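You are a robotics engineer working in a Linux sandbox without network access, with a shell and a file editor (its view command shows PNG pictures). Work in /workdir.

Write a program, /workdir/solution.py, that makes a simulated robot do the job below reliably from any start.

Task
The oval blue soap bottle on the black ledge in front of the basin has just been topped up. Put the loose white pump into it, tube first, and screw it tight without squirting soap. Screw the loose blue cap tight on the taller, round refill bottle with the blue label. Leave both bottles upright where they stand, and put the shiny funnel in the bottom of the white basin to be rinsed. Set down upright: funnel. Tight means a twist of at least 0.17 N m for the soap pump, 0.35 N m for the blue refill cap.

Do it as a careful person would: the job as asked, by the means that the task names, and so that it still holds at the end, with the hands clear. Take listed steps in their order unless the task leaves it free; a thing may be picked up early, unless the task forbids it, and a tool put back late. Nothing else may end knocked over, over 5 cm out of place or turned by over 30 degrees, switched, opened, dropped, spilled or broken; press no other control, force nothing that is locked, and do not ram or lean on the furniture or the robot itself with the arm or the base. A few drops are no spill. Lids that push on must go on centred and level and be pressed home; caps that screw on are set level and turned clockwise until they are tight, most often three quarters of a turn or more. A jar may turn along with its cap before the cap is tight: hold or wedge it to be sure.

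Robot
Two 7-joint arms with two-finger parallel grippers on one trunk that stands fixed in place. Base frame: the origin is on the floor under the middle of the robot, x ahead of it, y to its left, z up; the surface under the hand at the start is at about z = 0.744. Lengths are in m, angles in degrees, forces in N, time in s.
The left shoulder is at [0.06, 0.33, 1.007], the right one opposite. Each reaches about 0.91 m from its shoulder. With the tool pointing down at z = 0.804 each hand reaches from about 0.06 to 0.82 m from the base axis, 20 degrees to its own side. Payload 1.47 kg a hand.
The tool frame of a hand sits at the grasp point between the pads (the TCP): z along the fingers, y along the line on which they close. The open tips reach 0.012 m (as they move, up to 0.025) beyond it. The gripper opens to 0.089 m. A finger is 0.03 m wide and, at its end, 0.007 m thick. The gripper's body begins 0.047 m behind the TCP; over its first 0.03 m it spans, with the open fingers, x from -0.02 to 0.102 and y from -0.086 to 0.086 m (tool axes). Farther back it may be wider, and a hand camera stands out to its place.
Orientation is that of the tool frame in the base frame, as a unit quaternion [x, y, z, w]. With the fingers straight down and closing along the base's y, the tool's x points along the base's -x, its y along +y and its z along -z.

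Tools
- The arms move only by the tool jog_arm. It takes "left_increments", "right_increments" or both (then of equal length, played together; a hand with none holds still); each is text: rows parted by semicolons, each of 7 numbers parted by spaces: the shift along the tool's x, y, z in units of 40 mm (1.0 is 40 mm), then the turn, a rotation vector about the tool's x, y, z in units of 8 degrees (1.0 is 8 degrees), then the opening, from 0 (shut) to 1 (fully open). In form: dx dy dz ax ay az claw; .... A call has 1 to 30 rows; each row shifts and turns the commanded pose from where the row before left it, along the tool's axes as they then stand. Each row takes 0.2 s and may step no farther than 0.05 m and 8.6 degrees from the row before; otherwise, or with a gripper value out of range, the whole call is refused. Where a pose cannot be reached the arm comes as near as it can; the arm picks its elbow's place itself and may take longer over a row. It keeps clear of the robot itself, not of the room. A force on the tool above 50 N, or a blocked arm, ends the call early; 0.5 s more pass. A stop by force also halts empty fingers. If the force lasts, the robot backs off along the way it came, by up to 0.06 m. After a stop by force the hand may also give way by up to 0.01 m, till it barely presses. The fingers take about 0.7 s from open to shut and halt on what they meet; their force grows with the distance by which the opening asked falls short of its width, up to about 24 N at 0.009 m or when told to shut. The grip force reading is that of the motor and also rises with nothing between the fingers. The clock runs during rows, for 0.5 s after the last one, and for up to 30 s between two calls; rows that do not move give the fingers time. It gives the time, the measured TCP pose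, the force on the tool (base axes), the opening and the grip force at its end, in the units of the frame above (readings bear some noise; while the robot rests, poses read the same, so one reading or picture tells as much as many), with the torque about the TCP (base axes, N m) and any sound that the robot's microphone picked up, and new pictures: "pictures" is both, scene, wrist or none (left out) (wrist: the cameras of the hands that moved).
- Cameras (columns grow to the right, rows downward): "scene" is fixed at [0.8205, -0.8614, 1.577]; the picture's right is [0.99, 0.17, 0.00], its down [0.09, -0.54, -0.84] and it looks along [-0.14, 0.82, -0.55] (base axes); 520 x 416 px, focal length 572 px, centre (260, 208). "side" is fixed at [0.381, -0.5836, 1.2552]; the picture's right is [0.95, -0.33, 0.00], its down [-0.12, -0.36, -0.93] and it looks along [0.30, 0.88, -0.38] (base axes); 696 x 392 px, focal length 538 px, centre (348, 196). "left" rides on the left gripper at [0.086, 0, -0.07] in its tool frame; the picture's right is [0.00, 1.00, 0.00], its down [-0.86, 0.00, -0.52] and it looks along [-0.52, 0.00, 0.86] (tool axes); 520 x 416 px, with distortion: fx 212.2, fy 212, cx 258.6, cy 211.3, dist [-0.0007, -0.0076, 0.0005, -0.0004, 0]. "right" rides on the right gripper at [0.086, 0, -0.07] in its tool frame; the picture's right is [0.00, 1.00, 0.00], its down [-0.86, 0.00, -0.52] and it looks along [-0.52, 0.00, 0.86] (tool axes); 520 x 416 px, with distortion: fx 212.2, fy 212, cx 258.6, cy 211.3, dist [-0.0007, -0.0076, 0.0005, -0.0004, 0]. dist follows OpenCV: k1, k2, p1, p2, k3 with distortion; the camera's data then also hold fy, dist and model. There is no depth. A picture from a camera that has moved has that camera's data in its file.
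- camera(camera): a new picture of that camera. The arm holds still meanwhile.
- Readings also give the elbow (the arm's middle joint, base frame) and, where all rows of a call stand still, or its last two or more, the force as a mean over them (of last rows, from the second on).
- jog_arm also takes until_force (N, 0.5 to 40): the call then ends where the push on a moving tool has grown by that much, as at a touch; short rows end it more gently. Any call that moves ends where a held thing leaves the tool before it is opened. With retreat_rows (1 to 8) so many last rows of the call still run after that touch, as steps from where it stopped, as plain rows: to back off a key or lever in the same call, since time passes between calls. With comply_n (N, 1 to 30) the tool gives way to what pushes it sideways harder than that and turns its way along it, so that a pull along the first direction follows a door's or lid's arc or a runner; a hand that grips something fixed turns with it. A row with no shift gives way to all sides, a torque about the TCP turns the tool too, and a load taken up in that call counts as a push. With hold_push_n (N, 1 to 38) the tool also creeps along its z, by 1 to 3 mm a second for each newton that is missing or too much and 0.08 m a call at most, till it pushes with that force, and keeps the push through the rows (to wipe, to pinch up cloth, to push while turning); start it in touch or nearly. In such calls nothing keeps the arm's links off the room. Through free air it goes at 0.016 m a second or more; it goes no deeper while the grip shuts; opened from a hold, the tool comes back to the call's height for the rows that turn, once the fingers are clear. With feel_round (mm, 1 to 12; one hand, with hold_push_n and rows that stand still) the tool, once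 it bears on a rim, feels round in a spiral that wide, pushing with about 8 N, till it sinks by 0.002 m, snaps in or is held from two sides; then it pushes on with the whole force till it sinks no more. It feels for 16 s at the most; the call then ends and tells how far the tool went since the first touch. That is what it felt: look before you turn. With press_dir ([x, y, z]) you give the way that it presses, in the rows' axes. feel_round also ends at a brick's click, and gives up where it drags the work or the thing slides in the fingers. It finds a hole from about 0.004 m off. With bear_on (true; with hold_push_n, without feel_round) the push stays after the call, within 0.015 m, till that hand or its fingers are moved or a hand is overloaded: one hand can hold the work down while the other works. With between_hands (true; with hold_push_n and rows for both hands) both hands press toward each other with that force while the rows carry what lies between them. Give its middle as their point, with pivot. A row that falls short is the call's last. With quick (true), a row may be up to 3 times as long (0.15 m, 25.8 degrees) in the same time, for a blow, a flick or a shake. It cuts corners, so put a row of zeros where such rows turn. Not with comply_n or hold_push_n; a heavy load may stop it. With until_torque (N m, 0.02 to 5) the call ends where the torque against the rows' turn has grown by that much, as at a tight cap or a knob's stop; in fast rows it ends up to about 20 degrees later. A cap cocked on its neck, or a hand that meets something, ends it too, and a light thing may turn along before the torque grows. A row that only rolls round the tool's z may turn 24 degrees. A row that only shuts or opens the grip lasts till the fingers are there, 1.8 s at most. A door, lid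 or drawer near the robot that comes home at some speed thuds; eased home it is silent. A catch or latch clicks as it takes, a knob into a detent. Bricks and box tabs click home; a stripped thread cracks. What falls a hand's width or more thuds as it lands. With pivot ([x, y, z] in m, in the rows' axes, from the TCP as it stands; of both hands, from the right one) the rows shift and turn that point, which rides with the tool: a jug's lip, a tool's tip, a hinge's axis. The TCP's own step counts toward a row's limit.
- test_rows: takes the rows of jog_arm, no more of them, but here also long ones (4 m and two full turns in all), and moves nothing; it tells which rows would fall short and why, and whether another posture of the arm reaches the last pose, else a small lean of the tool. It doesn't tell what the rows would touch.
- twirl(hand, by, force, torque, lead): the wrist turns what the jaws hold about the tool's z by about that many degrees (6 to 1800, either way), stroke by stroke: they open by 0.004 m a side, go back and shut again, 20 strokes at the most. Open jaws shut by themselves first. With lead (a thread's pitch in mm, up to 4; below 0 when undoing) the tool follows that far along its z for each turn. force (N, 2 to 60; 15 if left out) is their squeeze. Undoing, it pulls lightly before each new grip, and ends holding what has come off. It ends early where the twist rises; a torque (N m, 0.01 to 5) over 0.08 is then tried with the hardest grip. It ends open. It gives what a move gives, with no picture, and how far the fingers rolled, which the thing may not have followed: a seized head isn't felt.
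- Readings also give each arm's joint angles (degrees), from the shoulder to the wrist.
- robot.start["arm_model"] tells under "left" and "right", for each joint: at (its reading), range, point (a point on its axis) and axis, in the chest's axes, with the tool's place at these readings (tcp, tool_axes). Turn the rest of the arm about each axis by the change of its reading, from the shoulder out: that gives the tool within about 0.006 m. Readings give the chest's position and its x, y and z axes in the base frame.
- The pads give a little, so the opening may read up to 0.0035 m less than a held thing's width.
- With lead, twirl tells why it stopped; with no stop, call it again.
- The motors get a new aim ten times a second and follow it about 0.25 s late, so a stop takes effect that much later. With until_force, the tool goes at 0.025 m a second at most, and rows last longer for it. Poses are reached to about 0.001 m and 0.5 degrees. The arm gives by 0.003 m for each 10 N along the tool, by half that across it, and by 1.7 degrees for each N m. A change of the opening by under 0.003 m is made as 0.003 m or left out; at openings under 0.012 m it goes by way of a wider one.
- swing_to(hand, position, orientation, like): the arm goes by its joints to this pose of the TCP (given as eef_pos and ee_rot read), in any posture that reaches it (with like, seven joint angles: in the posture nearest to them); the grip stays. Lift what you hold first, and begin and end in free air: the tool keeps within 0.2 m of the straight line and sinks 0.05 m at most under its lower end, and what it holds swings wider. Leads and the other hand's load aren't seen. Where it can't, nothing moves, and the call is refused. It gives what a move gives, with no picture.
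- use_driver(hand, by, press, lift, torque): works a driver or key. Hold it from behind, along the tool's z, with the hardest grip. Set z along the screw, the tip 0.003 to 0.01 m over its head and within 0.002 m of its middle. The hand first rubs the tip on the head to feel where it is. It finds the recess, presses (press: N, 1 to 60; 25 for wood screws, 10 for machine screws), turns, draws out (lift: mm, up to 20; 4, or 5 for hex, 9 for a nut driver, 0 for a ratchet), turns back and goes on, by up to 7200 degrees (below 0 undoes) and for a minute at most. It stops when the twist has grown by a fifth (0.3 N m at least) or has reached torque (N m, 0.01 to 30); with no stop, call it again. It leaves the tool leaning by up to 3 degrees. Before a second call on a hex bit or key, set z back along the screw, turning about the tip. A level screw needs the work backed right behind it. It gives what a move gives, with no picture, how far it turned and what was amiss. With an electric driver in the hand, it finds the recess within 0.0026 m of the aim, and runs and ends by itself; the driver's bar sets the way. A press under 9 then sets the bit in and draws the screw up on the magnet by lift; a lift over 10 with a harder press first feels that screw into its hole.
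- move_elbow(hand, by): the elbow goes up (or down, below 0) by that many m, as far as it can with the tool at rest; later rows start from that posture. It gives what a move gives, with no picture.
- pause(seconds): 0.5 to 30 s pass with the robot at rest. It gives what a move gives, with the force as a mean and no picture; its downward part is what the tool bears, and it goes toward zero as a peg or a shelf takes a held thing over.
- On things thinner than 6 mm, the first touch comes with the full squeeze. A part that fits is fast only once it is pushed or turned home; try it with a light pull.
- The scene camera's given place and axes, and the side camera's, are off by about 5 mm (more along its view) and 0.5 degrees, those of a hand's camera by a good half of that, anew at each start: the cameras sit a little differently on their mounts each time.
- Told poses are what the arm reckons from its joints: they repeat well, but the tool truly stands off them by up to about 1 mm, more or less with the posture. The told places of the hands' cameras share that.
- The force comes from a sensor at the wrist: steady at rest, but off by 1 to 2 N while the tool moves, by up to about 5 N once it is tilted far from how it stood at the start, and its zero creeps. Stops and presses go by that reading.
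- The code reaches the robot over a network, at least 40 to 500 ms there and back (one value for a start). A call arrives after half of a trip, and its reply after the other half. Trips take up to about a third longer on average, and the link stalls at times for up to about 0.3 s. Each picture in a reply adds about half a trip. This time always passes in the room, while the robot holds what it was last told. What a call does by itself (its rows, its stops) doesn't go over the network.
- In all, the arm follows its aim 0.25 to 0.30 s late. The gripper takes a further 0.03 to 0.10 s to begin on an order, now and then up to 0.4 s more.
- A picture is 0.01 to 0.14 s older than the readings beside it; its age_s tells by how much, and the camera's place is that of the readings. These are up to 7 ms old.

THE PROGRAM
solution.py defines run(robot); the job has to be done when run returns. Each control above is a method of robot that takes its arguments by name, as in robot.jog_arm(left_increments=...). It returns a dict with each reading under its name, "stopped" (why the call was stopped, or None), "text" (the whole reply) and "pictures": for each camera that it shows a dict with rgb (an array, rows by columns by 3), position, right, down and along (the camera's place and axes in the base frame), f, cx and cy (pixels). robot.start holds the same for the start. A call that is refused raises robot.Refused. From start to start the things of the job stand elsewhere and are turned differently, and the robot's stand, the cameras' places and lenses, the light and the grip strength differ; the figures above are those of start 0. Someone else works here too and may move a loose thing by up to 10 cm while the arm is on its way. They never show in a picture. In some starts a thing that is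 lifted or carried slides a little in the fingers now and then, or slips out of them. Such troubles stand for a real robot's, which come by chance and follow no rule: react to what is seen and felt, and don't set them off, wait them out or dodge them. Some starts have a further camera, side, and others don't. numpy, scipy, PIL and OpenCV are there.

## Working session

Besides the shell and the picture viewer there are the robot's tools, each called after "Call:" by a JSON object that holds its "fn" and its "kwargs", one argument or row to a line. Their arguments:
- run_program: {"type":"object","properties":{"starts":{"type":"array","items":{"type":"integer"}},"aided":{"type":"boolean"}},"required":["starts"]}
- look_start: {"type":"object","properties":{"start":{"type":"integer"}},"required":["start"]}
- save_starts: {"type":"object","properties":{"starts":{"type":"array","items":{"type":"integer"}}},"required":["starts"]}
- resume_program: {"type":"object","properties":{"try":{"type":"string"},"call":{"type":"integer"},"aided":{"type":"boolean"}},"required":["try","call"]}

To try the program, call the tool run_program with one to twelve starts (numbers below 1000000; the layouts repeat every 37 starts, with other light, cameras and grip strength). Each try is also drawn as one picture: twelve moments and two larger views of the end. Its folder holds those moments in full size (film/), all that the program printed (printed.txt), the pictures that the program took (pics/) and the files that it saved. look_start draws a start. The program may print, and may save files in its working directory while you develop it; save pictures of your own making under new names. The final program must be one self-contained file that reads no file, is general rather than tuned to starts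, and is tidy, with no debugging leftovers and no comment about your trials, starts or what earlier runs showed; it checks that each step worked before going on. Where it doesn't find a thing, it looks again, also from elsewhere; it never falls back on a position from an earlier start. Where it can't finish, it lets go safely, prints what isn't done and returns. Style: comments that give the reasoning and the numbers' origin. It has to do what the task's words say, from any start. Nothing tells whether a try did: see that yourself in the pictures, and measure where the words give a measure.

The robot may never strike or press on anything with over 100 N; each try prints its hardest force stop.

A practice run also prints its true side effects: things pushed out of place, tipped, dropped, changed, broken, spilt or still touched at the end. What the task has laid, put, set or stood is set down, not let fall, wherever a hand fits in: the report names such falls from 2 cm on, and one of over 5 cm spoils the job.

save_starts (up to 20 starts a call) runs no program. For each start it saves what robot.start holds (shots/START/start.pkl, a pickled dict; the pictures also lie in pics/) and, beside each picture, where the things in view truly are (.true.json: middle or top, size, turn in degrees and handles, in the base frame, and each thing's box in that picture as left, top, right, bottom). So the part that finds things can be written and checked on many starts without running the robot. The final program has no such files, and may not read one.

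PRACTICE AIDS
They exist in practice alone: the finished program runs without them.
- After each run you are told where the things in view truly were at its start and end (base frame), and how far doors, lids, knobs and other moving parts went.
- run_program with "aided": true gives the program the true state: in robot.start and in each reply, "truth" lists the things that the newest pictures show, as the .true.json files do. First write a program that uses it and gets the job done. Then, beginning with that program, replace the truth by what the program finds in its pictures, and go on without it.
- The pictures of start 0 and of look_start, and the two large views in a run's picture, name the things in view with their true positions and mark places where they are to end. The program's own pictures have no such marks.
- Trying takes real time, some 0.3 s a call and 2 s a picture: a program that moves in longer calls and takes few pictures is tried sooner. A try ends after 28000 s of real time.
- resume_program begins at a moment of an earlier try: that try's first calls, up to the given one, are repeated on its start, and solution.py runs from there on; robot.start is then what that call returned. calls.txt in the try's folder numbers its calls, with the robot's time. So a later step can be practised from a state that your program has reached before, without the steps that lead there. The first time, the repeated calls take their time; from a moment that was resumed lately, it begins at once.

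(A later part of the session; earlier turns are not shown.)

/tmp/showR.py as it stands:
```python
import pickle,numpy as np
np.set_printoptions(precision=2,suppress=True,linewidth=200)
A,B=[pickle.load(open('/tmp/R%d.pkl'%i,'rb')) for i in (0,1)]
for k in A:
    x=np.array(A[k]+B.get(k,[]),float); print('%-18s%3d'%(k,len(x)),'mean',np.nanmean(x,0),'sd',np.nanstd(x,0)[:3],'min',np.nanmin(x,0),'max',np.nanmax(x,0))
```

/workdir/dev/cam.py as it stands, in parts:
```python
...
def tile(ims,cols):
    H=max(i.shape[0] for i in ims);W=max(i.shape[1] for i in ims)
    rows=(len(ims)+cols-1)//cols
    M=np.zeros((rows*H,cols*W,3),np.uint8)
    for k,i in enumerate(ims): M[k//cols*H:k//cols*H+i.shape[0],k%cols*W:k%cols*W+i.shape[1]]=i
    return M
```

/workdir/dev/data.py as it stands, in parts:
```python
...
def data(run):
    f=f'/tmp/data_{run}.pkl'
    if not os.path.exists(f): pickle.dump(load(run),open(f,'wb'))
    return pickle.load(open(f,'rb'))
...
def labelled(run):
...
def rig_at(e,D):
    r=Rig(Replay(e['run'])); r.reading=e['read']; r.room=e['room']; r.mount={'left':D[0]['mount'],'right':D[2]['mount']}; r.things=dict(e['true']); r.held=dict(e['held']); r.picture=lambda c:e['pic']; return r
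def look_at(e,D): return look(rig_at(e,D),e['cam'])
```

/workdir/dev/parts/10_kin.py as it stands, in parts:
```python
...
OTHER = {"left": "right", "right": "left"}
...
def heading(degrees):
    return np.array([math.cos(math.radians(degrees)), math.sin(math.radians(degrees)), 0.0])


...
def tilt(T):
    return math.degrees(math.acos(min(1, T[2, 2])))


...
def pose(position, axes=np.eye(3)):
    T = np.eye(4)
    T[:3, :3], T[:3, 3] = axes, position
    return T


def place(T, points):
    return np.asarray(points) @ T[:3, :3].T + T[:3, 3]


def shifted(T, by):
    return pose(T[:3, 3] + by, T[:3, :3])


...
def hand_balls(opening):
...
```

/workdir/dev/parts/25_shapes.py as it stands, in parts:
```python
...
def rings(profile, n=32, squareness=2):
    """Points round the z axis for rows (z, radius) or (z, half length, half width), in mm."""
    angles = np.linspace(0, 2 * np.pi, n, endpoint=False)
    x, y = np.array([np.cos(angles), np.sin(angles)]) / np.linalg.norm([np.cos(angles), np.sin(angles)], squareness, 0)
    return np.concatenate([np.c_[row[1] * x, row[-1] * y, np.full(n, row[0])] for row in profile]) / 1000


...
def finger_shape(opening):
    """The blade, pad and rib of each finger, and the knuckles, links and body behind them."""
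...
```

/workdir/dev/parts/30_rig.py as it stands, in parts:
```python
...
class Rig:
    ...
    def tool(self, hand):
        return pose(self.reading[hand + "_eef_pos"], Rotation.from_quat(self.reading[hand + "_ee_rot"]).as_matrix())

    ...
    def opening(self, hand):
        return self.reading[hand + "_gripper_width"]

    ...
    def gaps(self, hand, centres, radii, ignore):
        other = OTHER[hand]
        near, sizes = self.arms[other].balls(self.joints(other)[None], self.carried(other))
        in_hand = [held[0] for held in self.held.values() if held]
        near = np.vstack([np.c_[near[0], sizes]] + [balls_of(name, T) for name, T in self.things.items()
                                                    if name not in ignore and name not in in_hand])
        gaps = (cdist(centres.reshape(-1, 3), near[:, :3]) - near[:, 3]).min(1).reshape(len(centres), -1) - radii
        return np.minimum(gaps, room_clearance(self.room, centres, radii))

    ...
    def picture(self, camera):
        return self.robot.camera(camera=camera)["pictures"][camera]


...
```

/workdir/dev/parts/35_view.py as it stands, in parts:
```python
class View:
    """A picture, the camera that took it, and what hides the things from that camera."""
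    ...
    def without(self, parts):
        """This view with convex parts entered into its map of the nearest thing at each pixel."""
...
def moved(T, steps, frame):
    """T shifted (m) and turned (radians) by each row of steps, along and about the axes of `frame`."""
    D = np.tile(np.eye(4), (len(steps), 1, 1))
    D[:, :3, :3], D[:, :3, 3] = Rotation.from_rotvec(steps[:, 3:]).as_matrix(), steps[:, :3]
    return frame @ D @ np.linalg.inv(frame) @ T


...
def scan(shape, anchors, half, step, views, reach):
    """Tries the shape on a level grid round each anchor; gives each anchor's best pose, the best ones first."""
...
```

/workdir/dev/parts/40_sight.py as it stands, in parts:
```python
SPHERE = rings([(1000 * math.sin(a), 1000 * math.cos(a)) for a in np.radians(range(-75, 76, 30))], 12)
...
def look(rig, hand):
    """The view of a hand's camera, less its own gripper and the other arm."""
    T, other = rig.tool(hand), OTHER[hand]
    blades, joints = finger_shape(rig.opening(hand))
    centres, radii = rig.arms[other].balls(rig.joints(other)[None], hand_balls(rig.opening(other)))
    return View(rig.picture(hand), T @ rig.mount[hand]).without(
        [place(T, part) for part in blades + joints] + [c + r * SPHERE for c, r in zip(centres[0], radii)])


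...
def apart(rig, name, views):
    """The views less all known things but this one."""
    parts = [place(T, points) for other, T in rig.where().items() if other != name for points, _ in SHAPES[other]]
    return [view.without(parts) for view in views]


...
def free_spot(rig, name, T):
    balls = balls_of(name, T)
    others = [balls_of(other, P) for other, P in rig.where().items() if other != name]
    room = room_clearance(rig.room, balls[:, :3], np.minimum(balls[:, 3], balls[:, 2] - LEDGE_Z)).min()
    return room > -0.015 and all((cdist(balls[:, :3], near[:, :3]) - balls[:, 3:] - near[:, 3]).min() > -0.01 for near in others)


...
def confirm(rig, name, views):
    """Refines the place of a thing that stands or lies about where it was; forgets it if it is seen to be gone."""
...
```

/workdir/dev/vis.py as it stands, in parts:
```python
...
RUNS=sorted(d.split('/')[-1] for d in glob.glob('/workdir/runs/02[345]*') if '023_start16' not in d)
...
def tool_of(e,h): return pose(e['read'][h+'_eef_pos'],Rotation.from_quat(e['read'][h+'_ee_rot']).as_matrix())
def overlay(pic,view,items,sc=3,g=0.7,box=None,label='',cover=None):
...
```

View /tmp/m.png

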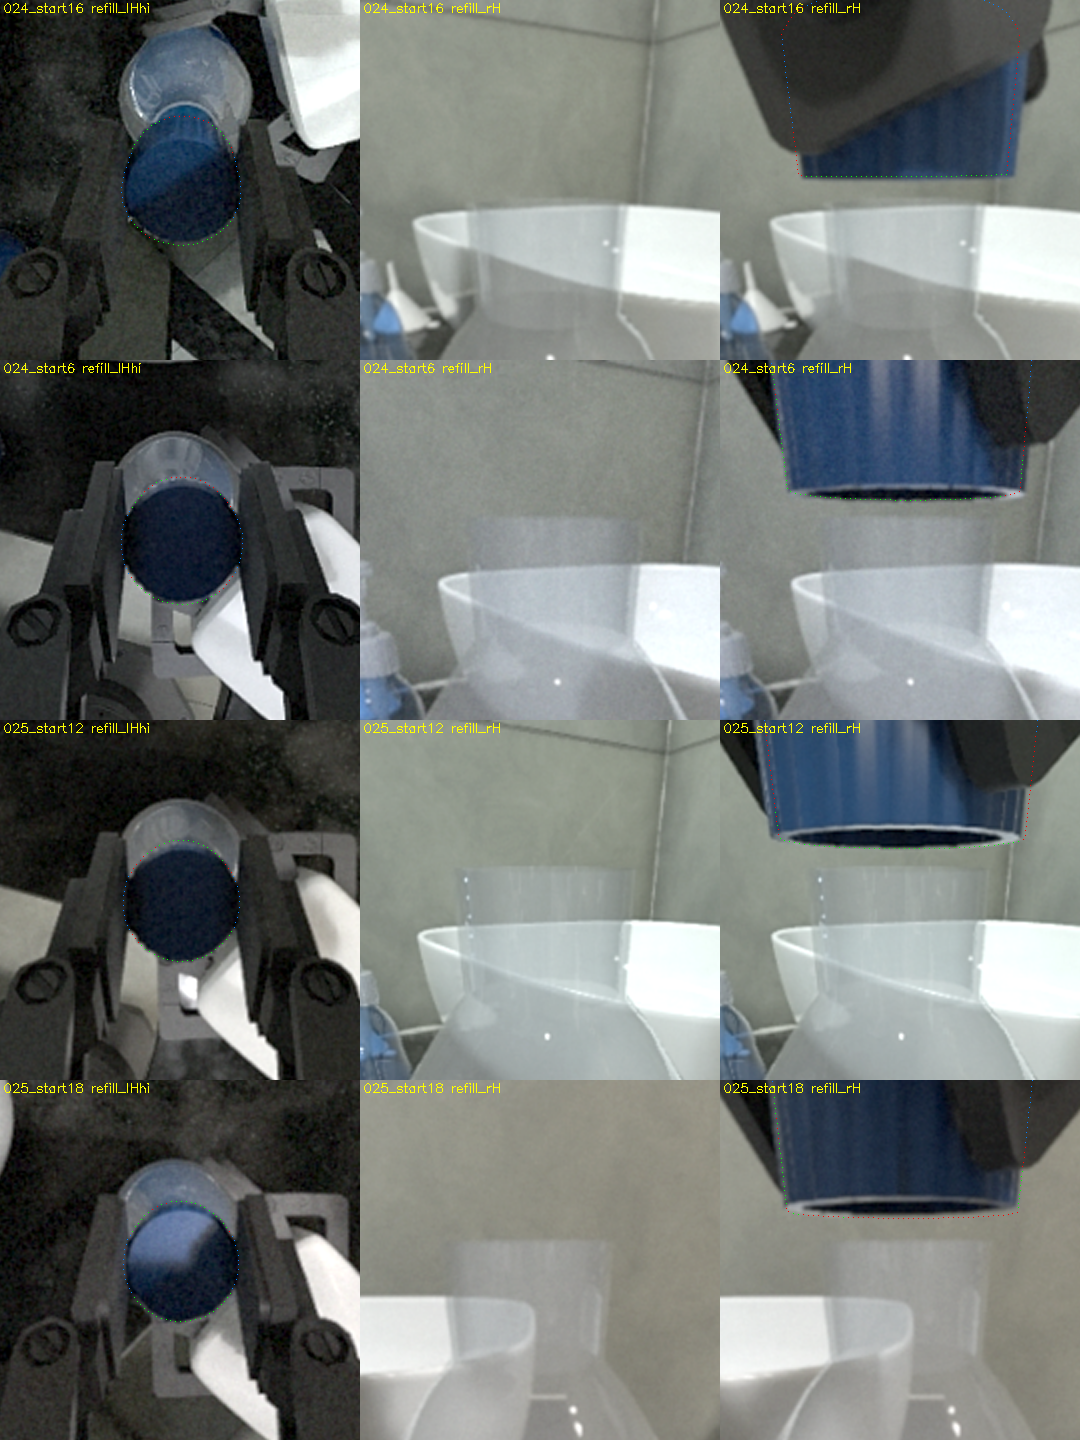

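```bash
cd /workdir && python3 - <<'E'
import sys; sys.path.insert(0,'dev'); from rep import rep
rep('40_sight.py','''    T, other = rig.tool(hand), OTHER[hand]
    blades, joints = finger_shape(rig.opening(hand))
    centres, radii = rig.arms[other].balls(rig.joints(other)[None], hand_balls(rig.opening(other)))
    return View(rig.picture(hand), T @ rig.mount[hand]).without(
        [place(T, part) for part in blades + joints] + [c + r * SPHERE for c, r in zip(centres[0], radii)])
''','''    other = OTHER[hand]
    grippers = [place(rig.tool(side), part) for side in OTHER for parts in finger_shape(rig.opening(side)) for part in parts]
    balls = hand_balls(rig.opening(other))
    centres, radii = rig.arms[other].balls(rig.joints(other)[None], balls[balls[:, 2] < -0.06])
    return View(rig.picture(hand), rig.tool(hand) @ rig.mount[hand]).without(
        grippers + [c + r * SPHERE for c, r in zip(centres[0], radii)])
''')
E
cat > /tmp/t20.py <<'E'
exec(open('dev/data.py').read())
_p=print
def print(*a): OUT.append(a)
import collections
R=collections.defaultdict(list); rng=np.random.default_rng(0); ims=[]
for run in RUNS[int(sys.argv[1])::2]:
    D=labelled(run); OUT=[]
    for i,e in enumerate(D):
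        if e['lab']=='refill_lHhi':
            g=D[i+2]; tool=tool_of(g,'left'); T=g['true']['cap']
            if 'cap' not in g['fresh']: _p(run,'stale'); break
            own=look_at(e,D); own.camera=tool@e['mount']
            for reaches in ((4,2,1),(8,4,2,1),(8,8,4,2,1)):
              for big in (0,1,1):
                r=rig_at(g,D); a=rng.uniform(0,6.28); s=0.007 if big else 0.001
                start=moved(T,np.array([[s*math.cos(a),0,s*math.sin(a),0,0,0]]),pose(T[:3,3],tool[:3,:3]))[0]
                r.held['left']=('cap',np.linalg.inv(tool)@start); del r.things['refill']
                views=[own,look(r,'right')]
                F,ed=fit(SHAPES['cap'],start,(3.5,0.5,4,0.5,3,0.5),views,pose(start[:3,3],tool[:3,:3]),reaches)
                d=(F-T)[:3,3]*1000
                R['big%d %s'%(big,reaches)].append([*d,tilt(F)-g['TR']['blue refill cap']['tilt'],ed.mean()])
            ims.append(overlay(g['pic'],views[1],[(SHAPES['cap'],F)],sc=1,box=[130,0,390,110],label='%s %.1f %s'%(run[4:],tilt(F),g['TR']['blue refill cap']['tilt'])))
            break
pickle.dump(dict(R),open('/tmp/R%s.pkl'%sys.argv[1],'wb')); cv2.imwrite('/tmp/m%s.png'%sys.argv[1],cam.tile(ims,4))
E
cat > /tmp/both.sh <<'E'
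#!/bin/bash
cd /workdir; (timeout 570 python3 $1 0 > /tmp/o0 2>&1 &  timeout 570 python3 $1 1 > /tmp/o1 2>&1; wait); cat /tmp/o0 /tmp/o1 | tail -${N:-12} | cut -c1-200; python3 /tmp/showR.py | cut -c1-230
E
chmod +x /tmp/both.sh; /tmp/both.sh /tmp/t20.py
```

```text
big0 (4, 2, 1)     22 mean [ 0.37  0.47 -0.13  0.36  0.42] sd [1.01 1.15 0.67] min [-1.51 -1.7  -1.57 -1.13  0.1 ] max [3.69 4.69 0.87 1.16 0.52]
big1 (4, 2, 1)     44 mean [ 0.3   0.36 -0.13  0.5   0.43] sd [0.86 0.97 0.65] min [-1.52 -1.73 -1.56 -1.28  0.11] max [3.72 4.74 0.88 5.73 0.52]
big0 (8, 4, 2, 1)  22 mean [ 0.34  0.45 -0.12  0.47  0.42] sd [1.02 1.19 0.7 ] min [-1.58 -1.66 -1.54 -1.35  0.1 ] max [3.76 4.93 0.94 4.98 0.53]
big1 (8, 4, 2, 1)  44 mean [ 0.23  0.24 -0.13  0.49  0.43] sd [0.8  0.76 0.71] min [-1.61 -1.73 -1.54 -1.05  0.33] max [2.3  1.77 1.18 5.67 0.54]
big0 (8, 8, 4, 2, 1) 22 mean [ 0.27  0.47 -0.19  0.27  0.43] sd [0.77 1.08 0.66] min [-1.51 -1.66 -1.59 -1.62  0.32] max [2.13 4.01 0.94 0.9  0.51]
big1 (8, 8, 4, 2, 1) 44 mean [ 0.3   0.45 -0.09  0.67  0.42] sd [0.83 1.05 0.76] min [-1.53 -1.73 -1.59 -0.95  0.09] max [2.89 4.69 1.44 4.76 0.53]
```

```bash
cd /workdir && python3 -c "
import cv2,numpy as np
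a,b=cv2.imread('/tmp/m0.png'),cv2.imread('/tmp/m1.png'); cv2.imwrite('/tmp/m.png',cv2.resize(np.vstack([a,b]),None,fx=1.3,fy=1.3))"
```

```text
(no output)
```

View /tmp/m.png

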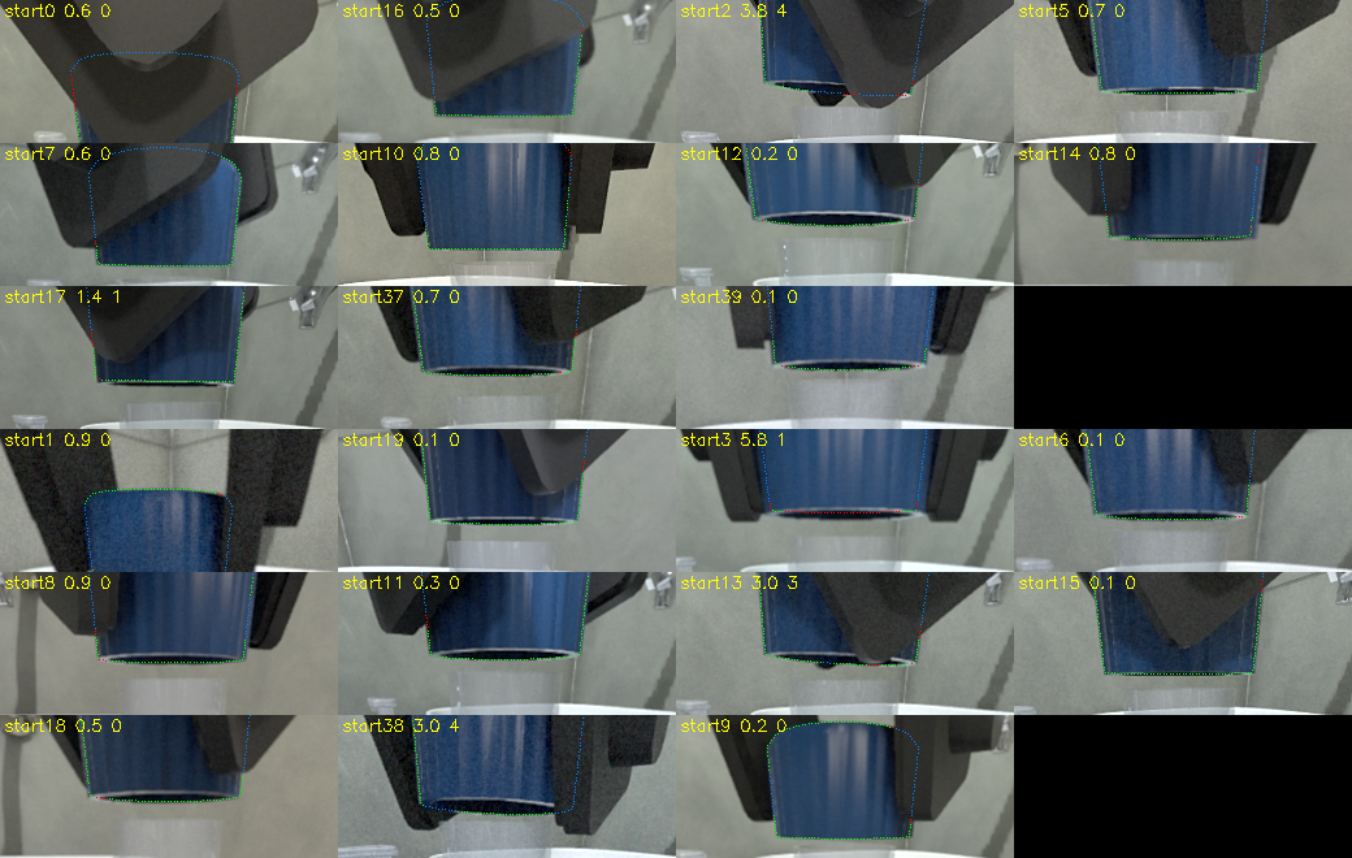

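```bash
cd /workdir && python3 - <<'E'
s=open('/tmp/t20.py').read()
s=s.replace("for reaches in ((4,2,1),(8,4,2,1),(8,8,4,2,1)):","for vi,shape in enumerate(VAR):")
s=s.replace("fit(SHAPES['cap'],start,","fit(shape,start,").replace(",reaches)\n",",(8,4,2,1))\n").replace("%(big,reaches)","%(1,vi)").replace("(0,1,1)","(0,1,1,1)")
s=s.replace("for run in RUNS","P=SHAPES['cap'][0][0]; VAR=[[(P,(0,1.5,0.3,0))],[(P,(-0.3,1.5,0,0))],[(P,(-0.3,1.5,0.3,0))],[(P,BLUE),(rings([(0,15)]),DARK)],[(P,(0,1.5,0.6,0))]]\nfor run in RUNS")
open('/tmp/t21.py','w').write(s)
E
/tmp/both.sh /tmp/t21.py
```

```text
big1 0             88 mean [-0.18 -0.11 -0.33  0.28  0.54] sd [0.66 0.65 0.68] min [-2.2  -2.05 -1.65 -1.99  0.48] max [1.28 0.96 0.79 2.18 0.62]
big1 1             88 mean [ 0.05  0.   -0.27  0.23  0.52] sd [0.7  0.75 0.66] min [-1.67 -1.88 -1.63 -1.21  0.38] max [2.22 3.95 0.85 1.01 0.6 ]
big1 2             88 mean [-0.07 -0.11 -0.33  0.23  0.59] sd [0.59 0.63 0.67] min [-1.63 -2.13 -1.68 -3.58  0.48] max [1.21 0.94 0.82 1.3  0.66]
big1 3             88 mean [ 0.37  0.26 -0.37  0.68  0.39] sd [0.73 0.7  0.65] min [-1.41 -1.75 -1.53 -1.32  0.25] max [2.35 1.35 1.01 1.68 0.48]
big1 4             88 mean [-0.2  -0.06 -0.38  0.29  0.6 ] sd [0.76 0.88 0.69] min [-2.27 -2.17 -1.69 -1.88  0.46] max [2.25 4.07 0.72 2.04 0.67]
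```

```bash
cd /workdir && cat > /tmp/t22.py <<'E'
exec(open('dev/data.py').read())
_p=print
def print(*a): OUT.append(a)
import collections
R=collections.defaultdict(list); rng=np.random.default_rng(0)
P=SHAPES['cap'][0][0]
def cands(rig,name,views):
    views, shape, found = apart(rig, name, views), SHAPES[name], []
    for spot in scan(CORES.get(name, shape), [rig.room @ pose(cell) for cell in CELLS], 0.03, 0.004, views, 3)[:8]:
        T = scan(shape, [spot @ stance for stance in STANCES.get(name, [np.eye(4)])], 0.008, 0.002, views, 2)[0]
        T, edges = fit(shape, T, (4, 4, 0, 0, 0, 12 * (name in STANCES)), views)
        if len(edges)>=20 and free_spot(rig,name,T): found.append((edges.mean(),np.sum(edges-.2),T))
    return found
for run in RUNS[int(sys.argv[1])::2]:
    D=labelled(run); OUT=[]
    views=[look_at(D[1],D),look_at(D[3],D)]
    for vi,lk in enumerate([BLUE,(0,1.5,0.3,0),(-0.3,1.5,0.3,0)]):
        SHAPES['cap']=[(P,lk)]
        r=rig_at(D[3],D); T=r.things.pop('cap'); c=cands(r,'cap',views); near=[np.linalg.norm((x[2]-T)[:3,3])<.012 for x in c]
        R['find %d'%vi].append([max([x[0] for x,n in zip(c,near) if n]+[0]),max([x[0] for x,n in zip(c,near) if not n]+[0]),0])
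        for e in D:
            if e['lab']=='refill_llo' and 'cap' in e['fresh']:
                r=rig_at(e,D); v=look(r,e['cam']); T=e['true']['cap']; r.things['cap']=shifted(T,rng.normal(size=3)*[.003,.003,0])
                ok=confirm(r,'cap',[v]); d=(r.things['cap']-T)[:3,3]*1000 if ok else np.zeros(3); s=OUT[-1]
                r.things['cap']=shifted(T,0.045*heading(rng.uniform(0,360))); confirm(r,'cap',[v]); f=OUT[-1]
                R['confirm %d'%vi].append([d[0],d[1],s[2],s[3],f[2] if f[3]>=20 else 0])
    SHAPES['cap']=[(P,BLUE)]
    r=rig_at(D[3],D); true=r.things; r.things={}
    for name in ('soap','refill','funnel','pump'):
        c=cands(r,name,views); near=[np.linalg.norm((x[2]-true[name])[:3,3])<.012 for x in c]
        R['find '+name].append([max([x[0] for x,n in zip(c,near) if n]+[0]),max([x[0] for x,n in zip(c,near) if not n]+[0]),float(near[int(np.argmax([x[1] for x in c]))])]); r.things[name]=true[name]
pickle.dump(dict(R),open('/tmp/R%s.pkl'%sys.argv[1],'wb'))
E
/tmp/both.sh /tmp/t22.py
```

```text
/workdir/dev/parts/40_sight.py:80: RuntimeWarning: Mean of empty slice.
  print("confirm", name, np.round(edges.mean(), 2), len(edges))
numpy/_core/_methods.py:144: RuntimeWarning: invalid value encountered in divide
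  ret = ret.dtype.type(ret / rcount)
find 0             22 mean [0.65 0.01 0.  ] sd [0.01 0.04 0.  ] min [0.62 0.   0.  ] max [0.67 0.2  0.  ]
confirm 0          44 mean [-0.13 -0.24  0.63 71.61  0.04] sd [0.53 0.71 0.03] min [-1.3  -1.9   0.56 55.    0.  ] max [ 0.95  1.06  0.69 89.    0.12]
find 1             22 mean [0.7  0.28 0.  ] sd [0.01 0.03 0.  ] min [0.68 0.2  0.  ] max [0.73 0.32 0.  ]
confirm 1          44 mean [-0.14 -0.25  0.68 71.64  0.13] sd [0.45 0.7  0.04] min [-1.15 -1.75  0.6  55.    0.  ] max [ 0.78  0.95  0.74 89.    0.24]
find 2             22 mean [0.65 0.3  0.  ] sd [0.01 0.03 0.  ] min [0.62 0.25 0.  ] max [0.67 0.36 0.  ]
confirm 2          44 mean [-0.12 -0.24  0.63 71.61  0.13] sd [0.54 0.72 0.03] min [-1.27 -1.9   0.56 55.    0.04] max [ 0.96  1.05  0.69 89.    0.23]
find soap          22 mean [0.46 0.21 1.  ] sd [0.02 0.01 0.  ] min [0.42 0.16 1.  ] max [0.5  0.23 1.  ]
find refill        22 mean [0.57 0.3  1.  ] sd [0.03 0.02 0.  ] min [0.52 0.26 1.  ] max [0.61 0.35 1.  ]
find funnel        22 mean [0.68 0.35 1.  ] sd [0.04 0.02 0.  ] min [0.59 0.32 1.  ] max [0.77 0.4  1.  ]
find pump          22 mean [0.7  0.32 1.  ] sd [0.03 0.02 0.  ] min [0.65 0.29 1.  ] max [0.74 0.37 1.  ]
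```

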